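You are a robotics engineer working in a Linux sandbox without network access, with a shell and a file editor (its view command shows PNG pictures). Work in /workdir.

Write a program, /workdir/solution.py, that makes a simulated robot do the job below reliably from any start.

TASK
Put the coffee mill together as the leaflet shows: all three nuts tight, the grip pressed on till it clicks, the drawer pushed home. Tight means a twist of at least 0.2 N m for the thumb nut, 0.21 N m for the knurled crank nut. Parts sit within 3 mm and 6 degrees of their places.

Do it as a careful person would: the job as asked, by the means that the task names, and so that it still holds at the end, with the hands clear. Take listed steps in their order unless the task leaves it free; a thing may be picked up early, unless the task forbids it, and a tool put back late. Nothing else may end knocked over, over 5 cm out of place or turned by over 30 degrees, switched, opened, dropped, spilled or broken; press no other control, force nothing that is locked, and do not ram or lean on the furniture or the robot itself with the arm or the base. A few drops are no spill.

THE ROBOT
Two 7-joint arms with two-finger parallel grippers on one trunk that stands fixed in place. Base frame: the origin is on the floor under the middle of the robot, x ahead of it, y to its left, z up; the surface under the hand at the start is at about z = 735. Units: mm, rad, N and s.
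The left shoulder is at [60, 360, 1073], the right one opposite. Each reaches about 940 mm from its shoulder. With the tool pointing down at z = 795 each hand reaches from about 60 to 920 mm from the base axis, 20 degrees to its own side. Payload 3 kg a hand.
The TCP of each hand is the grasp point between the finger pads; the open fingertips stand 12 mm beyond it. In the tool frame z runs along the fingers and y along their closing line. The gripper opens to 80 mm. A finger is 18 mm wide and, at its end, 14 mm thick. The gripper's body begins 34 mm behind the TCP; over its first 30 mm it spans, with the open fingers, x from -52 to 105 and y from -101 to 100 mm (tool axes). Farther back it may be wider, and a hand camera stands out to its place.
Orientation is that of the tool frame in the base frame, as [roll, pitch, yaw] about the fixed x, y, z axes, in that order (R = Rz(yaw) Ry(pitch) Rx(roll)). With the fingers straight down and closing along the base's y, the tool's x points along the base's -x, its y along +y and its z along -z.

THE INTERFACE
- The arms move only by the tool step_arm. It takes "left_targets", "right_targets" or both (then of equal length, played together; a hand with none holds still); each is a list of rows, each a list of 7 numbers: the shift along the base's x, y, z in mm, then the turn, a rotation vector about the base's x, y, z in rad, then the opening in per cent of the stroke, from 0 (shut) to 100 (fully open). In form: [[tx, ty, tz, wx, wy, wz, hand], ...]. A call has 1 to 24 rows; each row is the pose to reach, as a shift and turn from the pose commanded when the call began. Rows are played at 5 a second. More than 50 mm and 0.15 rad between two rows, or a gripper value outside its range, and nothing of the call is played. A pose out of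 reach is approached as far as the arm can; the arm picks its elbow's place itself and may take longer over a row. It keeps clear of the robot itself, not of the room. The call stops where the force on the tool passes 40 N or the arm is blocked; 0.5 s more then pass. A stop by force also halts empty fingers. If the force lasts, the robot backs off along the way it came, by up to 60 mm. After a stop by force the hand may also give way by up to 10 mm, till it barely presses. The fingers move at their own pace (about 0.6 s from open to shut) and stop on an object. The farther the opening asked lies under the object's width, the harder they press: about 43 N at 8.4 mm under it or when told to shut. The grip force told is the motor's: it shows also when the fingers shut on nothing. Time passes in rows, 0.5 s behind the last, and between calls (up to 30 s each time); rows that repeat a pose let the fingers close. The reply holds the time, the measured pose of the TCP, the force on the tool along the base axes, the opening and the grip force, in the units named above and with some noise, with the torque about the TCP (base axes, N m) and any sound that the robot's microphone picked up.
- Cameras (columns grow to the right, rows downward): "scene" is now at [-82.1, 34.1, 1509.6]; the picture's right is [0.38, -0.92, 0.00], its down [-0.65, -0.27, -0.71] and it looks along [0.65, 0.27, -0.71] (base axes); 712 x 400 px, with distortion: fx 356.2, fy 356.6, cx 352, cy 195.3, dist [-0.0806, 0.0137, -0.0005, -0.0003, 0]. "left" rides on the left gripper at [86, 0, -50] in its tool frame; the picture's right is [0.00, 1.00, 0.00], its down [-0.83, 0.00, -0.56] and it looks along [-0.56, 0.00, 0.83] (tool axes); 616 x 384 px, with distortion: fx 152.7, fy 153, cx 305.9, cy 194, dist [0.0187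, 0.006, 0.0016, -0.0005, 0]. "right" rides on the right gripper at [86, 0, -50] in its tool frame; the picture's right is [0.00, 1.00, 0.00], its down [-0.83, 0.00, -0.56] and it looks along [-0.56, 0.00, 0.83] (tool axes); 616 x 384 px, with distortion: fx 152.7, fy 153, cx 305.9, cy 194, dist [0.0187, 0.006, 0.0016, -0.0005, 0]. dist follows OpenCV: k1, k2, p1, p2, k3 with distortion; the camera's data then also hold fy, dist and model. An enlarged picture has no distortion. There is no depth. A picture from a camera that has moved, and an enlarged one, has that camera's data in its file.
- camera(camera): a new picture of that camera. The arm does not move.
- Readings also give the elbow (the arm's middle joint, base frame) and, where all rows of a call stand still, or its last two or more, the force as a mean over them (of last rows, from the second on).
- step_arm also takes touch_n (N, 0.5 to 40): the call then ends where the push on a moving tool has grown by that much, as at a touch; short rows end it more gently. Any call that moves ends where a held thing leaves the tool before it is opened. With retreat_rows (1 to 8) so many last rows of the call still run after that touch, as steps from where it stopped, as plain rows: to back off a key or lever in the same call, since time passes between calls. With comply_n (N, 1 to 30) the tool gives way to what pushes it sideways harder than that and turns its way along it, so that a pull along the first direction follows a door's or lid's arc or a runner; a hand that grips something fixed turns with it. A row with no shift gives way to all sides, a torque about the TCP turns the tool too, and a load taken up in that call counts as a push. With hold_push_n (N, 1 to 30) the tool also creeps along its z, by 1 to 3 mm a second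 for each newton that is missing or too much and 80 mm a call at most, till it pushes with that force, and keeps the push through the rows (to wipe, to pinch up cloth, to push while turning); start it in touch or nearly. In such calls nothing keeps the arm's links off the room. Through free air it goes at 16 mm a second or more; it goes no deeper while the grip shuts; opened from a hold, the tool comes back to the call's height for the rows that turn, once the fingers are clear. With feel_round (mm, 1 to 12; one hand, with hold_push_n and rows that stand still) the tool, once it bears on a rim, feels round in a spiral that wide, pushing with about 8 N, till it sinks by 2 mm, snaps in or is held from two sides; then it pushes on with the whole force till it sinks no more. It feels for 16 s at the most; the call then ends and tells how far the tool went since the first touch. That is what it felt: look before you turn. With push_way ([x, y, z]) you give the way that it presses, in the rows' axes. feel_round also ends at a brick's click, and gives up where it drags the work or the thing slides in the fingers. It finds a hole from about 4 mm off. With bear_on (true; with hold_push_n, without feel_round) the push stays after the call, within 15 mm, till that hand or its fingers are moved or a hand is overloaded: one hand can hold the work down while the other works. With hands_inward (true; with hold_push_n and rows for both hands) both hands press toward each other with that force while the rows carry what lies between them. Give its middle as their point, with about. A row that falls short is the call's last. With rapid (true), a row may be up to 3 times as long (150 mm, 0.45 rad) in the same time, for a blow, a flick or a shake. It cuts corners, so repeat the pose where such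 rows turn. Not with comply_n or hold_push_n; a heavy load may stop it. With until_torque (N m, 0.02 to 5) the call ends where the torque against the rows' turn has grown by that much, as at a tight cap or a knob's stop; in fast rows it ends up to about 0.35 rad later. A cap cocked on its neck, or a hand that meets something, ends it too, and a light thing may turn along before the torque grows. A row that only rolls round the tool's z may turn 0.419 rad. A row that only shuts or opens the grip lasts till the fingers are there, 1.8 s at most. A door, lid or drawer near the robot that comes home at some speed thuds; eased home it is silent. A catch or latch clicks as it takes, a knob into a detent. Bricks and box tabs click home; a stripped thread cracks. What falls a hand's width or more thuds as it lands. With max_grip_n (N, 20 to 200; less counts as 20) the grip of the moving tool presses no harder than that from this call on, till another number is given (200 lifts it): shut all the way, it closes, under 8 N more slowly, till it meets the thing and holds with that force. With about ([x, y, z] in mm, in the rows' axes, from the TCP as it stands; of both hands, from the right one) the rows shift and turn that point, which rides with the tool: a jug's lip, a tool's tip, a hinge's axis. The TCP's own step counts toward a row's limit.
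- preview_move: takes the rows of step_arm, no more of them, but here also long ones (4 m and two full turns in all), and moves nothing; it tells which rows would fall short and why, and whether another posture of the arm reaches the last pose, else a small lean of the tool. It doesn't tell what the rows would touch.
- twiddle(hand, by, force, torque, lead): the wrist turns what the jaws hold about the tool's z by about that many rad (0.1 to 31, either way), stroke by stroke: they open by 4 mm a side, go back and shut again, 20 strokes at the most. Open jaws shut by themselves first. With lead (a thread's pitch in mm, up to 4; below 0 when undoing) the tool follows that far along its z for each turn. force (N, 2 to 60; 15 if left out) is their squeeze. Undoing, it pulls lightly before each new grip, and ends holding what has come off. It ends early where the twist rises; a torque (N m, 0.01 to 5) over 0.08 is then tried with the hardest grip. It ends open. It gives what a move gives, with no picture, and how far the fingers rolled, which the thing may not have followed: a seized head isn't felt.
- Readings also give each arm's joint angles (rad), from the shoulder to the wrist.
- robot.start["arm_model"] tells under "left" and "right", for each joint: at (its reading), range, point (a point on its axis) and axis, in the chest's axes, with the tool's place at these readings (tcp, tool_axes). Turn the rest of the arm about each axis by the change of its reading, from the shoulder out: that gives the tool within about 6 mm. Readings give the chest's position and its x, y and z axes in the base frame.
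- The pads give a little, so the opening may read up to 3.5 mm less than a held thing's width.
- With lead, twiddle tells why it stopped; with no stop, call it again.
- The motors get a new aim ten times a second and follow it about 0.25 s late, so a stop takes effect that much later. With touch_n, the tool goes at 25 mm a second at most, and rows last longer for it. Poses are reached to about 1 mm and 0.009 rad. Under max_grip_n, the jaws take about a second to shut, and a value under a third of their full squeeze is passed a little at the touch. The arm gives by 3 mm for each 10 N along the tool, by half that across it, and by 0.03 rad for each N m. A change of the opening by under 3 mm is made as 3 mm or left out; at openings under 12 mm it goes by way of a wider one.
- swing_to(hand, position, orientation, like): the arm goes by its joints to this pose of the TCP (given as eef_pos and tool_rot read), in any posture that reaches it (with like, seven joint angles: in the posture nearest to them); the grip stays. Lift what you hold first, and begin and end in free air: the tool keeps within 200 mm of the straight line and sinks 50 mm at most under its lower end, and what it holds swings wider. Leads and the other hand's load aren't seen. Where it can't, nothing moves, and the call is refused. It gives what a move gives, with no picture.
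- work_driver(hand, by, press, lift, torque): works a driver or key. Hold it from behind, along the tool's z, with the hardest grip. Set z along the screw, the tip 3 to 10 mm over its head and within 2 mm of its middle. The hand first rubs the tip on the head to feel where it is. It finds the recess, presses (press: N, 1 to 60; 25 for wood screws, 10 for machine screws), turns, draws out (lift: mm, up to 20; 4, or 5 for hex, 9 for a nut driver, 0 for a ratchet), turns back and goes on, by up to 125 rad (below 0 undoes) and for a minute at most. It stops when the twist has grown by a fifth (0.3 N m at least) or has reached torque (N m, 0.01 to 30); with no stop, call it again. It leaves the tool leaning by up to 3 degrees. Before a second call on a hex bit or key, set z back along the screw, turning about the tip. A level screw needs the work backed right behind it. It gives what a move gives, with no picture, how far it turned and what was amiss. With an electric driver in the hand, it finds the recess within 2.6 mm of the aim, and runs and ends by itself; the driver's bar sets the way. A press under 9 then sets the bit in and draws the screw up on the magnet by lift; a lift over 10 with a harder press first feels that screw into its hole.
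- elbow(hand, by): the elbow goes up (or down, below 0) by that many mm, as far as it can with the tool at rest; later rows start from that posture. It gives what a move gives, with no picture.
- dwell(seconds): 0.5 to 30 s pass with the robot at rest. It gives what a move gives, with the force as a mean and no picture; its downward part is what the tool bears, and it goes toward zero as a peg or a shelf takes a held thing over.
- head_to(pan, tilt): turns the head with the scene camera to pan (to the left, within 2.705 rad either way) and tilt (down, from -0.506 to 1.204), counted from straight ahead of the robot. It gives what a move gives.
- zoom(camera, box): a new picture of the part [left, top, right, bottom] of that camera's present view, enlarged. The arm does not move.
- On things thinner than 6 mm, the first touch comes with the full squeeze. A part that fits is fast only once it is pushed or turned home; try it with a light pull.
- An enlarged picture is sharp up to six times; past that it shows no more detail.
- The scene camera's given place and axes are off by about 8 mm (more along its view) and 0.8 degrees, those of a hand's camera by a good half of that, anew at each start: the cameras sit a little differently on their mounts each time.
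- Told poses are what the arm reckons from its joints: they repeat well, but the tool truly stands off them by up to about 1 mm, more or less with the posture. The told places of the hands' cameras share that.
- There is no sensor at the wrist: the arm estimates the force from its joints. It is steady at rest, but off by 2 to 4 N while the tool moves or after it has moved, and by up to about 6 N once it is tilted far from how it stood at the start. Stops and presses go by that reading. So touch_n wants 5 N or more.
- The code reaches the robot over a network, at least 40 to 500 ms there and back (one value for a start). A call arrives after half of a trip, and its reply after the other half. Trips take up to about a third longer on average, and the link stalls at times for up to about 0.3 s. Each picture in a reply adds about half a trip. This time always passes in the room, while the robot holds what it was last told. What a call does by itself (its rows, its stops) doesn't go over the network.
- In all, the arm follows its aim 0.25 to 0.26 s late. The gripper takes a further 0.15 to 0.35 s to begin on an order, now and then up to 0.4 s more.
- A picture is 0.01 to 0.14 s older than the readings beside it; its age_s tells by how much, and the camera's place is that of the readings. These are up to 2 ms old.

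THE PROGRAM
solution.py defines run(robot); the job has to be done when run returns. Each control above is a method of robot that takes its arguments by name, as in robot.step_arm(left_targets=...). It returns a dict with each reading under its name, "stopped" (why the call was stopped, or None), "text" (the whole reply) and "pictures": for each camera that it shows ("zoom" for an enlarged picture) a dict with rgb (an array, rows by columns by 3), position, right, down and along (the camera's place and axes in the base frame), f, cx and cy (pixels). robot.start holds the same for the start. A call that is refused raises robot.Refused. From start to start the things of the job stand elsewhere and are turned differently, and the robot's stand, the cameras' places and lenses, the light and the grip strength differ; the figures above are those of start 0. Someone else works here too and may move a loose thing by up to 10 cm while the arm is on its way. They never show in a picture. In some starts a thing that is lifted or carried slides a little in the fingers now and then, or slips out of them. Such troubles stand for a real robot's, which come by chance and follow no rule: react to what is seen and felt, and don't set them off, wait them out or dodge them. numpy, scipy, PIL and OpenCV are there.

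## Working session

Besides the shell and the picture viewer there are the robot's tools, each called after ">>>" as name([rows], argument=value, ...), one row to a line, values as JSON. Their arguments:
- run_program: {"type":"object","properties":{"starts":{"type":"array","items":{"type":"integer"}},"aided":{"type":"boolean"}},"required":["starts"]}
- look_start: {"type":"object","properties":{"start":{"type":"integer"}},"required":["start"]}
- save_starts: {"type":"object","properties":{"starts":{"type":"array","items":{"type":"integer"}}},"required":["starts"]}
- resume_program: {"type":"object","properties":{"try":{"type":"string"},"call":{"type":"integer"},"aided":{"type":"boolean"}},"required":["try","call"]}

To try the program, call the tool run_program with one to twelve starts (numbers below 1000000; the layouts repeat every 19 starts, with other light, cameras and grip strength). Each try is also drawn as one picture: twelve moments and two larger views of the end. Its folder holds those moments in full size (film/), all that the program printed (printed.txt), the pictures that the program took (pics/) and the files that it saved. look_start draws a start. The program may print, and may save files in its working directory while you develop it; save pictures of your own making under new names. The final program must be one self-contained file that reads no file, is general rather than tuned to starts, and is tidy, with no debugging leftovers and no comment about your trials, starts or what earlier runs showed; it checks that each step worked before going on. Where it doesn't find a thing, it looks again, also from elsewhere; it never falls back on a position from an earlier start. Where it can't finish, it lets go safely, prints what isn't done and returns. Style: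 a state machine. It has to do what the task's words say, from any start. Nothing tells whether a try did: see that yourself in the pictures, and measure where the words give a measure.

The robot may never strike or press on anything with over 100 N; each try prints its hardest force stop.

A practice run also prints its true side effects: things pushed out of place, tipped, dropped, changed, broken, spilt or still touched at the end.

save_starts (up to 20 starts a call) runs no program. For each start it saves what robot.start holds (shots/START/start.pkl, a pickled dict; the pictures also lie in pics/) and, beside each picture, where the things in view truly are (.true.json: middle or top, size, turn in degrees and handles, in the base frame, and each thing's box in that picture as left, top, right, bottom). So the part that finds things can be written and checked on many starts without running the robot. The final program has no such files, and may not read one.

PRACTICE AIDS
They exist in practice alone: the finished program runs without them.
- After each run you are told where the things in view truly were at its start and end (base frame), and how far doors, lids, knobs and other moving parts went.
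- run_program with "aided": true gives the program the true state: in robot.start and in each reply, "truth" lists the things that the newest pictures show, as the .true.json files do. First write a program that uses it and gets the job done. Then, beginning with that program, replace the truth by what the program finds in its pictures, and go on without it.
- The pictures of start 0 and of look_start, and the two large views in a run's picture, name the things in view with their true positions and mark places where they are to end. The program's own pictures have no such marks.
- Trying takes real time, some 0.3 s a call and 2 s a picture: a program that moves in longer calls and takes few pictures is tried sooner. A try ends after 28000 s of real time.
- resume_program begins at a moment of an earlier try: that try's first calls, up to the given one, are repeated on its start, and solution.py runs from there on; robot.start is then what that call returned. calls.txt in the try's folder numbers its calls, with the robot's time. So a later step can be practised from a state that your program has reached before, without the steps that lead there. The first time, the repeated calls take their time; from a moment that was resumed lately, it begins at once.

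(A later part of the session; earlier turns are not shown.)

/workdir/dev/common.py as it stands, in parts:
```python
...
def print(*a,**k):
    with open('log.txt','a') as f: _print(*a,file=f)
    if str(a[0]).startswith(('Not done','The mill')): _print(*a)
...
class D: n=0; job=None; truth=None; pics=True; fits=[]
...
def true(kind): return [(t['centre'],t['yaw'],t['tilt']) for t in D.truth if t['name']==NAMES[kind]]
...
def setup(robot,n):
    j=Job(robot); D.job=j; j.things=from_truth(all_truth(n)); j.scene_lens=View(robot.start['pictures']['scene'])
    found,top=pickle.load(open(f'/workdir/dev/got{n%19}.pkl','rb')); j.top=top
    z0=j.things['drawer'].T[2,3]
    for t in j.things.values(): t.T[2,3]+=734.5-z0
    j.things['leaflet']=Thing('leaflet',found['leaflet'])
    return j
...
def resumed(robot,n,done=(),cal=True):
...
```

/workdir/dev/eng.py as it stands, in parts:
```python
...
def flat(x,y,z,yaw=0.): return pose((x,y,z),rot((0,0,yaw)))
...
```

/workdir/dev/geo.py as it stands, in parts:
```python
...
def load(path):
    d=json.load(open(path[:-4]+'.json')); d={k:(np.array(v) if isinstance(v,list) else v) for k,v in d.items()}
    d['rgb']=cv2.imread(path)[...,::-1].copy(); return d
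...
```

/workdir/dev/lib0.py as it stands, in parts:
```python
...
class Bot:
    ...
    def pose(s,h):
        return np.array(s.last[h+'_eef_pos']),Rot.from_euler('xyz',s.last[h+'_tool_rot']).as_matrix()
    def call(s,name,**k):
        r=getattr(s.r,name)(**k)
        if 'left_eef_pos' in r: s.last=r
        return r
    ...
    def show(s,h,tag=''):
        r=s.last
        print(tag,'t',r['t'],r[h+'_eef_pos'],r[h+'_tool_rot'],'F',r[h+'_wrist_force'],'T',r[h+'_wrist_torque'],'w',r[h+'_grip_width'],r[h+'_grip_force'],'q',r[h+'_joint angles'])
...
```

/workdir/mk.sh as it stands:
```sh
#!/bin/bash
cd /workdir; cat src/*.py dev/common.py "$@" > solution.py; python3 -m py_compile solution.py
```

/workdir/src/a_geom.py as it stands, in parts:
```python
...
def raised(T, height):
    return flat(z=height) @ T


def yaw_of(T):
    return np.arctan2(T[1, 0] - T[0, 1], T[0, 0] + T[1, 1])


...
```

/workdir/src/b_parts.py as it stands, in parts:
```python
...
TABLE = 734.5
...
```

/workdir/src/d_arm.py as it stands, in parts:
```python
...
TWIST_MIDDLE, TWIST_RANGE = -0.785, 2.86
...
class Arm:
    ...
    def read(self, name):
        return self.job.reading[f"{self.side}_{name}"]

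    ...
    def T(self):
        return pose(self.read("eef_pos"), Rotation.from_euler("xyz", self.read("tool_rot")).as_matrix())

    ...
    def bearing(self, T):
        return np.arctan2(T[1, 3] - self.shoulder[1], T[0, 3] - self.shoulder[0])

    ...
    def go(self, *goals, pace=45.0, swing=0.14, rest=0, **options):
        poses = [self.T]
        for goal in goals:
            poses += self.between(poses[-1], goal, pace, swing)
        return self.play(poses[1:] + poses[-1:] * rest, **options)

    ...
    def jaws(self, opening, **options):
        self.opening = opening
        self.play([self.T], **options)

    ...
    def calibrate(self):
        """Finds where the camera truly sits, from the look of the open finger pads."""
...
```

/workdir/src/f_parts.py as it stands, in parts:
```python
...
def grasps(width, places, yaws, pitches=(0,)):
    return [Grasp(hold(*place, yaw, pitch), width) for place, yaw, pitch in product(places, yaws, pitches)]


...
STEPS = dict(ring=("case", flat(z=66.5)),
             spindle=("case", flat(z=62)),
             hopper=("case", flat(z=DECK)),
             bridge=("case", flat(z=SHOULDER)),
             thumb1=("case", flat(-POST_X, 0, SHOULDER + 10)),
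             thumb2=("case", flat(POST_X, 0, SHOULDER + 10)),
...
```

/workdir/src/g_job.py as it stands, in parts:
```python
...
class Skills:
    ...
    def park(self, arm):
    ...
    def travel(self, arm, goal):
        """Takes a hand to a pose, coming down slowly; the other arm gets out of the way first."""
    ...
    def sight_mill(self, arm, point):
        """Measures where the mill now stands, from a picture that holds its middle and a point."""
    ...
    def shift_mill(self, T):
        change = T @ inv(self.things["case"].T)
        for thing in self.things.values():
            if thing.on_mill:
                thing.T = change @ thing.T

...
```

```bash
cd /workdir && cat > dev/e_meas2.py <<'E'
def run(robot):
    j=resumed(robot,57,done=tuple(STEPS)[:6],cal=False)
    main,helper=j.arms
    main.go(raised(main.T,80),pace=12)
    main.jaws(80); print('cal',main.calibrate())
    j.shift_mill(flat(547,466,TABLE,np.radians(179)))
    case=j.things['case']
    def yaws():
        j.call('camera',camera='scene')
        return {k:[t[1] for t in true(k)] for k in('case','thumb')}
    def series(n,sec=0.5):
        out=[]
        for _ in range(n): j.call('dwell',seconds=sec); out.append(main.read('wrist_torque')[2])
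        return np.array(out)
    for name in('thumb2','thumb1'):
        th=j.things[name]
        G=pose(th.T[:3,3])@flat(yaw=main.bearing(th.T)+main.sign*TWIST_MIDDLE)@th.handling.grasps[0].T
        main.opening=38; j.travel(main,raised(G,32)); j.sight_mill(main,th.T[:3,3]); G[:3,3]=th.T[:3,3]+(0,0,16)
        print(name,'down',main.go(G,pace=5,touch_n=9),main.read('joint angles'))
        print('free',series(10),'long',series(5,4))
        main.jaws(0); print('gripped',main.width,main.read('grip_force'),series(8),yaws())
        print([t for t in D.truth if t['name']=='thumb nut'])
        for k in range(1,7):
            main.go(G@flat(yaw=0.06*k)); first=main.read('wrist_torque')[2]; s=series(7)
            print(f'   A hand {np.degrees(yaw_of(inv(G)@main.T)):.1f} first {first:.2f} mean {s.mean():.3f}',s,yaws())
        main.jaws(38); print('open',yaws()); main.go(G@flat(yaw=0.5)); main.jaws(0)
        main.go(G@flat(z=-0.2,yaw=-1.0),swing=0.1); main.jaws(38); print('loosened',yaws()); main.go(G@flat(yaw=-1.0)); main.jaws(0)
        for k in range(1,21):
            main.go(G@flat(yaw=-1.0+0.11*k)); first=main.read('wrist_torque')[2]; s=series(7)
            print(f'   B hand {np.degrees(yaw_of(inv(G)@main.T)):.1f} first {first:.2f} mean {s.mean():.3f}',s,yaws())
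        main.jaws(38); main.go(G); main.go(raised(main.T,70),pace=12)
    j.park(main)
E
./mk.sh dev/e_meas2.py
```

```text
(no output)
```

>>> resume_program(try="048_start57", call=259, aided=true)

```text
start 57: the program ran to its end; ended at 1299 s after 560 calls; force stops 0; side effects: none; picture: runs/051_start57/film.png
truly, at the start (base frame, mm): coffee mill case middle [547.0, 468.0, 808.0], turned 179.0 degrees; ring burr middle [541.0, 595.0, 748.0], turned 174.0 degrees; burr spindle middle [636.0, 631.0, 804.0], turned -102.0 degrees; brass mill hopper middle [619.0, 771.0, 757.0], turned 122.0 degrees; bearing bridge middle [416.0, 692.0, 740.0], turned -78.0 degrees; mill crank middle [684.0, 20.0, 748.0], turned -81.0 degrees; wooden mill drawer middle [700.0, 383.0, 754.0], turned -179.0 degrees; thumb nut middle [536.0, 314.0, 742.0], turned 99.0 degrees; thumb nut middle [506.0, 114.0, 742.0], turned -45.0 degrees; knurled crank nut middle [610.0, 280.0, 745.0], turned -130.0 degrees; crank grip middle [571.0, 121.0, 752.0], turned 9.0 degrees; spindle block middle [636.0, 631.0, 742.0], turned -102.0 degrees; table up button middle [345.0, 40.0, 692.0], slid to -0.0 (shut 0.0, open 2.0); table down button middle [345.0, -3.0, 692.0], slid to -0.0 (shut 0.0, open 2.0)
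truly, at the end (base frame, mm): coffee mill case middle [546.0, 468.0, 808.0], turned 178.0 degrees; ring burr middle [546.0, 469.0, 814.0], turned 178.0 degrees; burr spindle middle [546.0, 469.0, 852.0], turned -91.0 degrees; brass mill hopper middle [545.0, 468.0, 837.0], turned 44.0 degrees; bearing bridge middle [546.0, 469.0, 866.0], turned -3.0 degrees; mill crank middle [684.0, 20.0, 748.0], turned -81.0 degrees; wooden mill drawer middle [700.0, 383.0, 754.0], turned -179.0 degrees; thumb nut middle [606.0, 466.0, 878.0], turned -8.0 degrees; thumb nut middle [486.0, 471.0, 878.0], turned -44.0 degrees; knurled crank nut middle [610.0, 280.0, 745.0], turned -130.0 degrees; crank grip middle [571.0, 121.0, 752.0], turned 9.0 degrees
truly, parts that move: table up button slides from 0 (shut) to 2 (open) mm: -0 at the start, -0 to -0 on the way, -0 at the end; table down button slides from 0 (shut) to 2 (open) mm: -0 at the start, -0 to -0 on the way, -0 at the end; sit-stand table top slides from 0 (shut) to 400 (open) mm: -0 at the start, -0 to -0 on the way, -0 at the end
```

```bash
cd /workdir; cp final_v1.py solution.py; grep -v "fit \|TOUCH" runs/051*/log.txt | cut -c1-260
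```

```text
cal True
thumb2 down None [-0.283, 0.024, 0.031, 2.601, -0.002, 0.518, -0.782]
free [0.09 0.09 0.1  0.08 0.09 0.1  0.08 0.09 0.09 0.09] long [0.1  0.1  0.09 0.09 0.09]
gripped 26.1 30.8 [-0.08 -0.02 -0.02  0.05 -0.02 -0.01  0.02 -0.08] {'case': [179.0], 'thumb': [-5.0, -43.0]}
[{'name': 'thumb nut', 'centre': [606.0, 465.0, 878.0], 'size': [27.0, 26.0, 15.0], 'yaw': -5.0, 'tilt': 0, 'foot_top_z': [871.0, 886.0]}, {'name': 'thumb nut', 'centre': [487.0, 468.0, 878.0], 'size': [27.0, 26.0, 15.0], 'yaw': -43.0, 'tilt': 0, 'foot_top_z':
   A hand 3.3 first 0.08 mean -0.061 [-0.05 -0.1  -0.1  -0.06 -0.07 -0.04 -0.01] {'case': [179.0], 'thumb': [-5.0, -42.0]}
   A hand 7.2 first 0.02 mean -0.043 [ 0.01 -0.01 -0.02 -0.04 -0.13 -0.09 -0.02] {'case': [179.0], 'thumb': [-5.0, -42.0]}
   A hand 10.1 first 0.32 mean 0.183 [0.18 0.21 0.26 0.24 0.1  0.1  0.19] {'case': [179.0], 'thumb': [-5.0, -42.0]}
   A hand 13.4 first 0.41 mean 0.234 [0.33 0.29 0.25 0.23 0.18 0.2  0.16] {'case': [179.0], 'thumb': [-5.0, -42.0]}
   A hand 17.0 first 0.42 mean 0.240 [0.25 0.24 0.22 0.16 0.24 0.3  0.27] {'case': [179.0], 'thumb': [-5.0, -43.0]}
   A hand 20.7 first 0.28 mean 0.186 [0.25 0.16 0.13 0.17 0.18 0.21 0.2 ] {'case': [179.0], 'thumb': [-5.0, -43.0]}
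open {'case': [179.0], 'thumb': [-5.0, -43.0]}
loosened {'case': [179.0], 'thumb': [-5.0, 25.0]}
   B hand -51.1 first 0.07 mean 0.066 [0.07 0.07 0.06 0.06 0.07 0.06 0.07] {'case': [179.0], 'thumb': [-5.0, 19.0]}
   B hand -44.8 first 0.08 mean 0.069 [0.06 0.07 0.07 0.07 0.07 0.07 0.07] {'case': [179.0], 'thumb': [-5.0, 13.0]}
   B hand -38.1 first 0.03 mean 0.047 [0.04 0.06 0.04 0.05 0.04 0.05 0.05] {'case': [179.0], 'thumb': [-5.0, 7.0]}
   B hand -32.4 first 0.08 mean 0.059 [0.04 0.06 0.07 0.07 0.07 0.05 0.05] {'case': [179.0], 'thumb': [-5.0, 1.0]}
   B hand -25.7 first 0.09 mean 0.094 [0.1  0.1  0.09 0.09 0.09 0.1  0.09] {'case': [179.0], 'thumb': [-5.0, -6.0]}
   B hand -19.4 first -0.01 mean 0.029 [0.02 0.02 0.04 0.02 0.04 0.04 0.02] {'case': [179.0], 'thumb': [-5.0, -12.0]}
   B hand -13.2 first 0.02 mean -0.023 [ 0.03 -0.02 -0.04 -0.04  0.   -0.06 -0.03] {'case': [179.0], 'thumb': [-5.0, -18.0]}
   B hand -6.8 first 0.03 mean -0.001 [-0.03  0.09 -0.03  0.07 -0.03 -0.04 -0.04] {'case': [179.0], 'thumb': [-5.0, -25.0]}
   B hand -0.5 first 0.27 mean 0.127 [0.13 0.2  0.21 0.09 0.08 0.14 0.04] {'case': [178.0], 'thumb': [-5.0, -31.0]}
   B hand 5.3 first 0.38 mean 0.207 [0.25 0.19 0.24 0.21 0.14 0.19 0.23] {'case': [179.0], 'thumb': [-5.0, -36.0]}
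   B hand 12.2 first 0.40 mean 0.119 [0.19 0.13 0.12 0.09 0.07 0.1  0.13] {'case': [179.0], 'thumb': [-5.0, -41.0]}
   B hand 18.1 first 0.40 mean 0.243 [0.28 0.28 0.21 0.26 0.23 0.25 0.19] {'case': [178.0], 'thumb': [-5.0, -44.0]}
   B hand 24.7 first 0.20 mean 0.061 [0.1  0.09 0.08 0.04 0.02 0.04 0.06] {'case': [178.0], 'thumb': [-5.0, -44.0]}
   B hand 31.3 first 0.13 mean 0.087 [0.09 0.15 0.09 0.07 0.13 0.07 0.01] {'case': [178.0], 'thumb': [-5.0, -44.0]}
   B hand 37.3 first 0.06 mean -0.009 [ 0.05  0.02 -0.05 -0.04 -0.06  0.04 -0.02] {'case': [178.0], 'thumb': [-5.0, -44.0]}
   B hand 43.6 first -0.06 mean -0.106 [-0.07 -0.07 -0.09 -0.11 -0.09 -0.19 -0.12] {'case': [178.0], 'thumb': [-5.0, -43.0]}
   B hand 49.5 first 0.33 mean 0.144 [0.16 0.21 0.12 0.19 0.16 0.06 0.11] {'case': [178.0], 'thumb': [-6.0, -43.0]}
   B hand 56.2 first 0.41 mean 0.213 [0.26 0.31 0.16 0.24 0.17 0.15 0.2 ] {'case': [178.0], 'thumb': [-6.0, -44.0]}
   B hand 62.4 first 0.28 mean 0.206 [0.25 0.23 0.24 0.12 0.18 0.21 0.21] {'case': [178.0], 'thumb': [-6.0, -44.0]}
   B hand 68.9 first 0.15 mean 0.081 [0.12 0.12 0.05 0.08 0.1  0.03 0.07] {'case': [177.0], 'thumb': [-6.0, -45.0]}
thumb1 down None [-0.216, 0.297, 0.023, 2.197, -0.005, 0.649, -0.782]
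free [0.05 0.05 0.05 0.04 0.05 0.05 0.04 0.05 0.05 0.05] long [0.05 0.06 0.06 0.05 0.06]
gripped 25.7 30.8 [ 0.06 -0.05  0.06 -0.11  0.05  0.03  0.02  0.02] {'case': [177.0], 'thumb': [-6.0, -45.0]}
[{'name': 'thumb nut', 'centre': [607.0, 465.0, 878.0], 'size': [27.0, 26.0, 15.0], 'yaw': -6.0, 'tilt': 0, 'foot_top_z': [871.0, 886.0]}, {'name': 'thumb nut', 'centre': [487.0, 471.0, 878.0], 'size': [27.0, 26.0, 15.0], 'yaw': -45.0, 'tilt': 0, 'foot_top_z':
   A hand 3.5 first 0.01 mean -0.111 [-0.16 -0.07 -0.15 -0.02 -0.16 -0.17 -0.05] {'case': [177.0], 'thumb': [-6.0, -45.0]}
   A hand 6.8 first 0.26 mean 0.123 [0.2  0.21 0.06 0.12 0.   0.11 0.16] {'case': [177.0], 'thumb': [-5.0, -45.0]}
   A hand 10.2 first 0.43 mean 0.156 [0.23 0.16 0.15 0.23 0.12 0.13 0.07] {'case': [177.0], 'thumb': [-6.0, -45.0]}
   A hand 13.5 first 0.50 mean 0.357 [0.4  0.36 0.38 0.36 0.32 0.33 0.35] {'case': [177.0], 'thumb': [-7.0, -45.0]}
   A hand 17.4 first 0.31 mean 0.194 [0.23 0.18 0.19 0.24 0.2  0.14 0.18] {'case': [177.0], 'thumb': [-8.0, -45.0]}
   A hand 20.5 first 0.32 mean 0.166 [0.19 0.14 0.16 0.19 0.19 0.15 0.14] {'case': [177.0], 'thumb': [-8.0, -45.0]}
open {'case': [177.0], 'thumb': [-8.0, -45.0]}
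loosened {'case': [177.0], 'thumb': [58.0, -45.0]}
   B hand -50.8 first 0.01 mean -0.013 [ 0.01  0.   -0.01 -0.03 -0.02 -0.02 -0.02] {'case': [178.0], 'thumb': [52.0, -44.0]}
   B hand -45.1 first -0.05 mean -0.029 [-0.03 -0.02 -0.03 -0.03 -0.03 -0.03 -0.03] {'case': [177.0], 'thumb': [47.0, -45.0]}
   B hand -38.0 first 0.03 mean 0.027 [0.04 0.04 0.03 0.03 0.01 0.03 0.01] {'case': [177.0], 'thumb': [40.0, -45.0]}
   B hand -32.0 first -0.03 mean -0.010 [-0.02 -0.01 -0.01 -0.01  0.   -0.01 -0.01] {'case': [177.0], 'thumb': [34.0, -45.0]}
   B hand -25.7 first -0.02 mean -0.044 [-0.04 -0.04 -0.04 -0.05 -0.04 -0.06 -0.04] {'case': [177.0], 'thumb': [27.0, -45.0]}
   B hand -19.6 first 0.07 mean 0.080 [0.08 0.08 0.09 0.08 0.07 0.08 0.08] {'case': [177.0], 'thumb': [21.0, -45.0]}
   B hand -13.4 first 0.02 mean 0.034 [-0.02  0.06  0.05 -0.02  0.02  0.08  0.07] {'case': [177.0], 'thumb': [15.0, -45.0]}
   B hand -6.6 first 0.08 mean -0.037 [-0.08 -0.03  0.02 -0.07  0.   -0.05 -0.05] {'case': [178.0], 'thumb': [9.0, -44.0]}
   B hand -0.7 first 0.13 mean 0.020 [ 0.04  0.06 -0.02  0.04  0.03 -0.09  0.08] {'case': [178.0], 'thumb': [3.0, -44.0]}
   B hand 5.7 first 0.41 mean 0.236 [0.24 0.27 0.27 0.22 0.24 0.21 0.2 ] {'case': [177.0], 'thumb': [-2.0, -45.0]}
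   B hand 11.6 first 0.42 mean 0.157 [0.21 0.15 0.18 0.14 0.16 0.13 0.13] {'case': [177.0], 'thumb': [-7.0, -45.0]}
   B hand 18.5 first 0.25 mean 0.096 [0.11 0.16 0.03 0.13 0.07 0.08 0.09] {'case': [177.0], 'thumb': [-8.0, -45.0]}
   B hand 24.9 first 0.20 mean 0.134 [0.15 0.19 0.14 0.12 0.11 0.13 0.1 ] {'case': [177.0], 'thumb': [-8.0, -45.0]}
   B hand 30.8 first 0.15 mean 0.140 [0.17 0.17 0.15 0.12 0.12 0.14 0.11] {'case': [177.0], 'thumb': [-7.0, -45.0]}
   B hand 37.5 first 0.01 mean -0.011 [ 0.01  0.01  0.01 -0.03 -0.02 -0.03 -0.03] {'case': [178.0], 'thumb': [-7.0, -44.0]}
   B hand 43.6 first 0.00 mean -0.100 [-0.11 -0.14 -0.08 -0.06 -0.11 -0.11 -0.09] {'case': [178.0], 'thumb': [-7.0, -44.0]}
   B hand 49.3 first 0.54 mean 0.339 [0.31 0.38 0.31 0.31 0.3  0.38 0.38] {'case': [178.0], 'thumb': [-8.0, -44.0]}
   B hand 56.2 first 0.30 mean 0.213 [0.27 0.17 0.16 0.27 0.18 0.18 0.26] {'case': [178.0], 'thumb': [-8.0, -44.0]}
   B hand 63.0 first 0.25 mean 0.114 [0.21 0.11 0.1  0.11 0.12 0.05 0.1 ] {'case': [178.0], 'thumb': [-8.0, -44.0]}
   B hand 68.8 first 0.12 mean 0.011 [ 0.06  0.02 -0.01  0.01 -0.03  0.02  0.01] {'case': [178.0], 'thumb': [-8.0, -44.0]}
```

```bash
cd /workdir
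cat > dev/e_meas3.py <<'E'
def run(robot):
    st=pickle.load(open('/workdir/shots/57/start.pkl','rb')); robot.start.update(st)
    j=setup(robot,57); j.call('dwell',seconds=.5)
    for a in j.arms: a.opening=a.width; show(a,a.side)
    main,helper=sorted(j.arms,key=lambda a:-a.width)
    def yaws():
        j.call('camera',camera=main.side)
        return {k:[t[1] for t in true(k)] for k in('case','spindle','crank','knurled')}
    def series(n,sec=0.5):
        out=[]
        for _ in range(n): j.call('dwell',seconds=sec); out.append(main.read('wrist_torque')[2])
        return np.array(out)
    print(yaws(),true('knurled'),'free',series(4))
    G=raised(main.T,-32); main.opening=41
    print('down',main.go(G,pace=5,touch_n=9))
    for stroke in range(4):
        main.go(G@flat(yaw=-0.6)); print('free',series(3)); main.jaws(0); print('gripped',main.width,yaws())
        for k in range(1,13):
            main.go(G@flat(z=0.03*k,yaw=-0.6+0.1*k)); first=main.read('wrist_torque')[2]; hf=helper.force; s=series(2)
            print(f'   {stroke} hand {np.degrees(yaw_of(inv(G)@main.T)):.1f} first {first:.2f}',s,'helper',hf,yaws())
        main.jaws(41); print('open',yaws())
    main.go(G); main.go(raised(main.T,40),pace=12)
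E
./mk.sh dev/e_meas3.py
```

```text
(no output)
```

>>> resume_program(try="048_start57", call=499, aided=true)

```text
start 57: the program ran to its end; ended at 1336 s after 233 calls; force stops 0; side effects: none; picture: runs/052_start57/film.png
truly, at the start (base frame, mm): coffee mill case middle [547.0, 468.0, 808.0], turned 179.0 degrees; ring burr middle [541.0, 595.0, 748.0], turned 174.0 degrees; burr spindle middle [636.0, 631.0, 804.0], turned -102.0 degrees; brass mill hopper middle [619.0, 771.0, 757.0], turned 122.0 degrees; bearing bridge middle [416.0, 692.0, 740.0], turned -78.0 degrees; mill crank middle [684.0, 20.0, 748.0], turned -81.0 degrees; wooden mill drawer middle [700.0, 383.0, 754.0], turned -179.0 degrees; thumb nut middle [536.0, 314.0, 742.0], turned 99.0 degrees; thumb nut middle [506.0, 114.0, 742.0], turned -45.0 degrees; knurled crank nut middle [610.0, 280.0, 745.0], turned -130.0 degrees; crank grip middle [571.0, 121.0, 752.0], turned 9.0 degrees; spindle block middle [636.0, 631.0, 742.0], turned -102.0 degrees; table up button middle [345.0, 40.0, 692.0], slid to -0.0 (shut 0.0, open 2.0); table down button middle [345.0, -3.0, 692.0], slid to -0.0 (shut 0.0, open 2.0)
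truly, at the end (base frame, mm): coffee mill case middle [547.0, 466.0, 808.0], turned 179.0 degrees; ring burr middle [546.0, 466.0, 814.0], turned 179.0 degrees; burr spindle middle [547.0, 466.0, 852.0], turned -37.0 degrees; brass mill hopper middle [546.0, 466.0, 837.0], turned 45.0 degrees; bearing bridge middle [546.0, 467.0, 866.0], turned -1.0 degrees; mill crank middle [530.0, 430.0, 904.0], turned -115.0 degrees; wooden mill drawer middle [700.0, 383.0, 754.0], turned -179.0 degrees; thumb nut middle [607.0, 465.0, 878.0], turned -5.0 degrees; thumb nut middle [487.0, 468.0, 878.0], turned -42.0 degrees; knurled crank nut middle [546.0, 466.0, 913.0], turned 142.0 degrees; crank grip middle [571.0, 121.0, 752.0], turned 9.0 degrees; spindle block middle [636.0, 631.0, 742.0], turned -102.0 degrees; sit-stand table top middle [696.0, 445.0, 688.0], slid to -0.0 (shut 0.0, open 400.0); coffee mill leaflet middle [825.0, 742.0, 868.0], turned -81.0 degrees; table up button middle [345.0, 40.0, 692.0], slid to -0.0 (shut 0.0, open 2.0)
truly, parts that move: table up button slides from 0 (shut) to 2 (open) mm: -0 at the start, -0 to -0 on the way, -0 at the end; table down button slides from 0 (shut) to 2 (open) mm: -0 at the start, -0 to -0 on the way, -0 at the end; sit-stand table top slides from 0 (shut) to 400 (open) mm: -0 at the start, -0 to -0 on the way, -0 at the end
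```

```bash
cd /workdir; cp final_v1.py solution.py; grep -v "fit \|TOUCH" runs/052*/log.txt | sed "s/'case'/c/; s/'spindle'/s/; s/'crank'/cr/; s/'knurled'/k/" | cut -c1-200
```

```text
[1] left t 1124.5 [545.7 468.6 950.9] yaw -120.99 tilt [-0.03 -0.11] F [ 1.1 -0.1 -0.1] M [-0.05, 0.08, 0.06] w 41.0 0.1
[1] right t 1124.5 [487.6 394.7 902.5] yaw 60.35 tilt [  0.23 -51.57] F [ 0.9 -1.4  0.7] M [0.24, 0.08, 0.34] w 0.0 24.7
{c: [179.0], s: [-31.0], cr: [-112.0], k: [-150.0]} [([546.0, 466.0, 913.0], -150.0, 0)] free [0.06 0.05 0.06 0.07]
down None
free [-0.03 -0.03 -0.04]
gripped 28.9 {c: [179.0], s: [-31.0], cr: [-111.0], k: [-150.0]}
   0 hand -29.0 first 0.19 [0.23 0.23] helper [-1.1 -1.   0.4] {c: [179.0], s: [-36.0], cr: [-117.0], k: [-155.0]}
   0 hand -23.0 first 0.29 [0.26 0.24] helper [-4.  -0.4 -0.6] {c: [179.0], s: [-36.0], cr: [-117.0], k: [-156.0]}
   0 hand -17.2 first 0.31 [0.26 0.25] helper [-3.4 -1.1 -0.6] {c: [179.0], s: [-36.0], cr: [-116.0], k: [-156.0]}
   0 hand -11.3 first 0.12 [0.09 0.1 ] helper [-2.  -1.   0.1] {c: [179.0], s: [-35.0], cr: [-115.0], k: [-155.0]}
   0 hand -5.6 first 0.02 [-0.04 -0.02] helper [-0.3 -0.8  0. ] {c: [179.0], s: [-35.0], cr: [-115.0], k: [-155.0]}
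   0 hand -0.5 first 0.24 [0.23 0.22] helper [-3.4 -0.8  0.2] {c: [179.0], s: [-37.0], cr: [-117.0], k: [-158.0]}
   0 hand 5.6 first 0.42 [0.34 0.31] helper [-6.2  1.8  0.4] {c: [179.0], s: [-38.0], cr: [-118.0], k: [-161.0]}
   0 hand 11.1 first 0.41 [0.35 0.31] helper [-8.   0.5  0.7] {c: [179.0], s: [-38.0], cr: [-118.0], k: [-166.0]}
   0 hand 17.7 first 0.52 [0.4  0.36] helper [-7.6 -0.1  0.8] {c: [179.0], s: [-38.0], cr: [-118.0], k: [-170.0]}
   0 hand 22.8 first 0.47 [0.43 0.41] helper [-5.4  0.9  0.1] {c: [179.0], s: [-38.0], cr: [-118.0], k: [-171.0]}
   0 hand 29.0 first 0.30 [0.27 0.25] helper [-4.4 -0.1  0.3] {c: [179.0], s: [-37.0], cr: [-117.0], k: [-171.0]}
   0 hand 34.5 first 0.10 [0.11 0.09] helper [-3.7  0.3  0.1] {c: [179.0], s: [-37.0], cr: [-116.0], k: [-171.0]}
open {c: [179.0], s: [-36.0], cr: [-115.0], k: [-170.0]}
free [-0.05 -0.04 -0.05]
gripped 28.9 {c: [179.0], s: [-36.0], cr: [-115.0], k: [-170.0]}
   1 hand -28.8 first 0.16 [0.14 0.15] helper [-3.1  0.8 -1.7] {c: [179.0], s: [-37.0], cr: [-116.0], k: [-171.0]}
   1 hand -23.2 first 0.25 [0.24 0.24] helper [-3.9  0.8 -2.5] {c: [179.0], s: [-37.0], cr: [-116.0], k: [-171.0]}
   1 hand -17.4 first 0.42 [0.37 0.3 ] helper [-6.4  2.3 -1. ] {c: [179.0], s: [-39.0], cr: [-118.0], k: [-174.0]}
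   1 hand -11.4 first 0.32 [0.29 0.25] helper [-7.7 -0.5 -1.3] {c: [179.0], s: [-38.0], cr: [-117.0], k: [-174.0]}
   1 hand -5.9 first 0.45 [0.33 0.31] helper [-5.8  0.9 -1.8] {c: [179.0], s: [-38.0], cr: [-117.0], k: [-175.0]}
   1 hand 0.3 first 0.21 [0.18 0.17] helper [-6.2 -1.1 -1.1] {c: [179.0], s: [-37.0], cr: [-116.0], k: [-175.0]}
   1 hand 5.8 first 0.19 [0.19 0.18] helper [-4.  -0.4 -1. ] {c: [179.0], s: [-37.0], cr: [-116.0], k: [-175.0]}
   1 hand 11.8 first -0.04 [-0.12 -0.1 ] helper [-2.5 -0.5 -0.4] {c: [179.0], s: [-35.0], cr: [-114.0], k: [-173.0]}
   1 hand 16.8 first 0.18 [0.17 0.18] helper [-5.  -0.8  0.2] {c: [179.0], s: [-37.0], cr: [-116.0], k: [-175.0]}
   1 hand 22.4 first 0.45 [0.39 0.35] helper [-7.   1.1  0.4] {c: [179.0], s: [-39.0], cr: [-117.0], k: [-177.0]}
   1 hand 29.0 first 0.36 [0.34 0.28] helper [-6.8  1.6 -0.5] {c: [179.0], s: [-38.0], cr: [-117.0], k: [-178.0]}
   1 hand 34.4 first 0.30 [0.25 0.24] helper [-5.6  2.6 -0.1] {c: [179.0], s: [-38.0], cr: [-116.0], k: [-178.0]}
open {c: [179.0], s: [-36.0], cr: [-115.0], k: [-177.0]}
free [0.05 0.04 0.04]
gripped 29.2 {c: [179.0], s: [-36.0], cr: [-115.0], k: [-177.0]}
   2 hand -29.0 first 0.29 [0.29 0.28] helper [-3.5  1.5  0.2] {c: [179.0], s: [-39.0], cr: [-117.0], k: [-180.0]}
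   2 hand -22.7 first 0.13 [0.09 0.08] helper [-1.9  0.2  0. ] {c: [179.0], s: [-37.0], cr: [-116.0], k: [-179.0]}
   2 hand -17.0 first 0.05 [0.07 0.05] helper [-1.8 -0.4 -0.3] {c: [179.0], s: [-37.0], cr: [-116.0], k: [-178.0]}
   2 hand -12.1 first 0.33 [0.3  0.27] helper [-4.   1.3  0.5] {c: [179.0], s: [-39.0], cr: [-117.0], k: [180.0]}
   2 hand -5.7 first 0.52 [0.46 0.42] helper [-4.5  0.3 -0.7] {c: [179.0], s: [-39.0], cr: [-118.0], k: [178.0]}
   2 hand 0.1 first 0.41 [0.38 0.36] helper [-5.2 -0.6 -0.5] {c: [179.0], s: [-39.0], cr: [-117.0], k: [177.0]}
   2 hand 6.0 first 0.20 [0.22 0.21] helper [-4.  -0.4 -0.6] {c: [179.0], s: [-38.0], cr: [-117.0], k: [177.0]}
   2 hand 11.3 first 0.19 [0.16 0.17] helper [-3.5 -1.  -0.2] {c: [179.0], s: [-38.0], cr: [-116.0], k: [177.0]}
   2 hand 17.5 first 0.12 [0.14 0.12] helper [-2.1 -1.   0.8] {c: [179.0], s: [-37.0], cr: [-115.0], k: [178.0]}
   2 hand 22.9 first 0.02 [0.05 0.06] helper [-1.5 -1.7  1. ] {c: [179.0], s: [-37.0], cr: [-115.0], k: [178.0]}
   2 hand 28.2 first 0.34 [0.33 0.3 ] helper [-4.2  1.1  1.7] {c: [179.0], s: [-39.0], cr: [-117.0], k: [175.0]}
   2 hand 34.5 first 0.44 [0.4  0.33] helper [-4.   1.3  1.3] {c: [179.0], s: [-39.0], cr: [-117.0], k: [174.0]}
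open {c: [179.0], s: [-37.0], cr: [-115.0], k: [176.0]}
free [0.03 0.04 0.04]
gripped 28.9 {c: [179.0], s: [-37.0], cr: [-115.0], k: [176.0]}
   3 hand -29.0 first 0.38 [0.25 0.24] helper [-3.7 -1.4  1. ] {c: [179.0], s: [-38.0], cr: [-117.0], k: [172.0]}
   3 hand -23.0 first 0.17 [0.07 0.04] helper [-3.5 -2.1  0.4] {c: [179.0], s: [-38.0], cr: [-116.0], k: [170.0]}
   3 hand -17.1 first 0.18 [0.12 0.08] helper [-3.5 -1.8  0.4] {c: [179.0], s: [-37.0], cr: [-116.0], k: [169.0]}
   3 hand -11.3 first 0.10 [0.07 0.05] helper [-2.2 -2.9 -0.4] {c: [179.0], s: [-37.0], cr: [-115.0], k: [169.0]}
   3 hand -5.7 first 0.06 [0.02 0.02] helper [-0.1 -1.7 -0.5] {c: [179.0], s: [-37.0], cr: [-115.0], k: [169.0]}
   3 hand -0.3 first 0.22 [0.18 0.15] helper [-2.4 -0.8 -1. ] {c: [179.0], s: [-38.0], cr: [-116.0], k: [166.0]}
   3 hand 5.5 first 0.41 [0.25 0.21] helper [-3.3 -0.2 -0.7] {c: [179.0], s: [-37.0], cr: [-116.0], k: [162.0]}
   3 hand 11.7 first 0.45 [0.29 0.23] helper [-3.7  1.1 -1.3] {c: [179.0], s: [-38.0], cr: [-116.0], k: [156.0]}
   3 hand 17.1 first 0.43 [0.33 0.23] helper [-3.8  1.2 -1.7] {c: [179.0], s: [-37.0], cr: [-116.0], k: [151.0]}
   3 hand 22.8 first 0.51 [0.42 0.32] helper [-5.  -0.5 -0.8] {c: [179.0], s: [-37.0], cr: [-116.0], k: [146.0]}
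   3 hand 28.2 first 0.43 [0.33 0.33] helper [-5.4  1.2 -1.2] {c: [179.0], s: [-38.0], cr: [-116.0], k: [141.0]}
   3 hand 34.8 first 0.44 [0.44 0.42] helper [-5.2  2.1 -1.6] {c: [179.0], s: [-39.0], cr: [-117.0], k: [140.0]}
open {c: [179.0], s: [-37.0], cr: [-115.0], k: [142.0]}
```

```bash
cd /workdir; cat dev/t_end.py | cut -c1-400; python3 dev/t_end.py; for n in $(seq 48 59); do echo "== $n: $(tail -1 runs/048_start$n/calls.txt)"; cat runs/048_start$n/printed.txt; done
```

```text
import numpy as np
# case(x,y,yaw) ring(x,y,yaw) spindle hopper bridge(x,y,yaw) crank(x,y,yaw) drawer(x,y,yaw) thumbA thumbB knurled grip
R={48:[(696,341,-167),(696,341,13),(697,342),(696,341),(697,342,-167),(658,332,-166),(691,362,-167),(755,355),(638,327),(696,341),(617,321)],
49:[(525,400,177),(524,400,-3),(524,400),(523,401),(524,400,-3),(483,404,175),(527,422,177),(584,397),(465,404),(522,400),(440,407)],
50:[(640,371,-39),(640,371,-39),(640,371),(639,371),(640,371,141),(671,345,-40),(626,355,-39),(594,409),(687,333),(641,370),(704,317)],
51:[(598,483,-91),(598,484,-91),(597,484),(598,485),(598,484,90),(597,444,-90),(576,483,-91),(599,543),(597,423),(597,483),(597,401)],
52:[(616,408,-2),(615,409,-2),(616,407),(615,410),(615,408,178),(656,406,-2),(614,386,-2),(556,410),(675,406),(617,407),(699,405)],
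53:[(667,394,-176),(667,394,4),(667,394),(667,393),(667,394,-177),(626,391,-175),(666,416,-176),(608,390),(727,398),(666,394),(584,388)],
54:[(648,449,-89),(648,449,91),(648,448),(648,450),(648,449,-90),(648,408,-89),(626,448,-89),(647,509),(649,389),(648,448),(649,366)],
55:[(665,-118,-15),(664,-118,-15),(665,-118),(663,-120),(664,-119,165),(704,-128,-14),(659,-140,-15),(607,-103),(722,-134),(666,-119),(745,-139)],
56:[(755,194,-26),(755,194,-26),(755,194),(754,193),(755,194,154),(792,176,-26),(745,174,-26),(701,221),(809,168),(756,194),(830,157)],
57:[(547,466,179),(546,467,179),(546,466),(546,466),(546,467,-1),(505,466,-179),(547,488,179),(607,465),(487,468),(544,466),(462,465)],
58:[(788,287,-105),(788,287,-104),(787,286),(788,287),(788,286,-104),(777,247,-105),(767,293,-105),(803,345),(773,229),(787,285),(766,206)],
59:[(626,311,-162),(626,311,18),(626,311),(627,311),(626,312,-162),(588,298,-162),(619,332,-162),(683,329),(568,293),(625,311),(547,285)]}
d=lambda a:np.array([np.cos(np.radians(a)),np.sin(np.radians(a))]); n=np.linalg.norm
print('start ring spin hopp brid drawer thumbs | on its carrier: crank knurl grip | from case: crank knurl grip | deg crank')
for s,(c,r,sp,h,b,cr,dr,t1,t2,k,g) in R.items():
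    C=np.array(c[:2],float); P=lambda p:np.array(p[:2],float); hub=P(cr)-39.7*d(cr[2])
    th=max(min(n(P(t)-C-e*60*d(c[2])) for e in(-1,1)) for t in(t1,t2))
    print(s,*[f'{v:4.1f}' for v in(n(P(r)-C),n(P(sp)-C),n(P(h)-C),n(P(b)-C),n(P(dr)-C-22.3*d(c[2]-90)),th)],'|',*[f'{v:4.1f}' for v in(n(hub-sp),n(P(k)-sp),n(P(g)-hub-81.7*d(cr[2])))],'|',*[f'{v:4.1f}' for v in(n(P(cr)-C-39.7*d(c[2])),n(P(k)-C),n(P(g)-C-81.7*d(c[2])))],'|',(cr[2]-c[2]+180)%360-180)
start ring spin hopp brid drawer thumbs | on its carrier: crank knurl grip | from case: crank knurl grip | deg crank
48  0.0  1.4  0.0  1.4  0.7  0.7 |  0.6  1.4  0.9 |  0.7  0.0  1.7 | 1
49  1.0  1.0  2.2  1.0  0.9  0.9 |  1.5  2.0  1.3 |  3.0  3.0  4.4 | -2
50  0.0  0.0  1.0  0.0  1.3  0.7 |  0.8  1.4  1.3 |  1.0  1.4  2.6 | -1
51  1.0  1.4  2.0  1.0  0.5  0.0 |  0.3  1.0  1.0 |  0.8  1.0  0.5 | 1
52  1.4  1.0  2.2  1.0  1.3  1.0 |  0.5  1.0  1.1 |  0.7  1.4  1.4 | 0
53  0.0  0.0  1.0  0.0  0.6  0.9 |  1.5  1.0  0.7 |  1.4  1.0  1.5 | 1
54  0.0  1.0  1.0  0.0  0.7  0.0 |  0.8  0.0  0.3 |  1.5  1.0  1.4 | 0
55  1.0  0.0  2.8  1.4  0.5  1.1 |  0.6  1.4  0.9 |  0.7  1.4  1.1 | 1
56  0.0  0.0  1.4  0.0  0.2  0.7 |  1.4  1.0  0.6 |  1.4  1.0  2.0 | 0
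57  1.4  1.0  1.0  1.4  0.5  1.0 |  1.5  2.0  1.0 |  2.4  3.0  4.1 | 2
58  0.0  1.4  0.0  1.0  0.6  0.5 |  0.7  1.0  0.5 |  1.8  2.2  2.3 | 0
59  0.0  0.0  1.0  1.0  0.2  1.1 |  0.8  1.0  1.1 |  0.8  1.0  1.5 | 0
== 48: 898 2744.2 s step_arm
fetch: the spindle has left the fingers
fetch: the left arm did not arrive (stopped in row 3 (left hand): the held thing left the tool; the commanded pose is now the measured one)
fit: the left arm did not arrive (stopped in row 6 (left hand): the held thing left the tool; the commanded pose is now the measured one)
fetch: the drawer is not where it was
The mill is put together.
== 49: 646 1557.9 s step_arm
fetch: the ring is not where it was
The mill is put together.
== 50: 545 1357.5 s step_arm
The mill is put together.
== 51: 573 1290.2 s step_arm
The mill is put together.
== 52: 592 1599.7 s step_arm
The mill is put together.
== 53: 649 1693.7 s step_arm
fetch: the bridge is not where it was
The mill is put together.
== 54: 677 1487.0 s step_arm
fit: the left arm did not arrive (stopped in row 8 (left hand): the held thing left the tool; the commanded pose is now the measured one)
fit: the left arm did not arrive (stopped in row 6 (left hand): the held thing left the tool; the commanded pose is now the measured one)
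The mill is put together.
== 55: 603 1492.5 s step_arm
The mill is put together.
== 56: 584 1397.2 s step_arm
fetch: the left arm did not arrive (stopped in row 3 (left hand): the held thing left the tool; the commanded pose is now the measured one)
fetch: the thumb is not where it was
The mill is put together.
== 57: 600 1315.3 s step_arm
The mill is put together.
== 58: 551 1381.6 s step_arm
fetch: the hopper is not where it was
The mill is put together.
== 59: 580 1349.4 s step_arm
The mill is put together.
```

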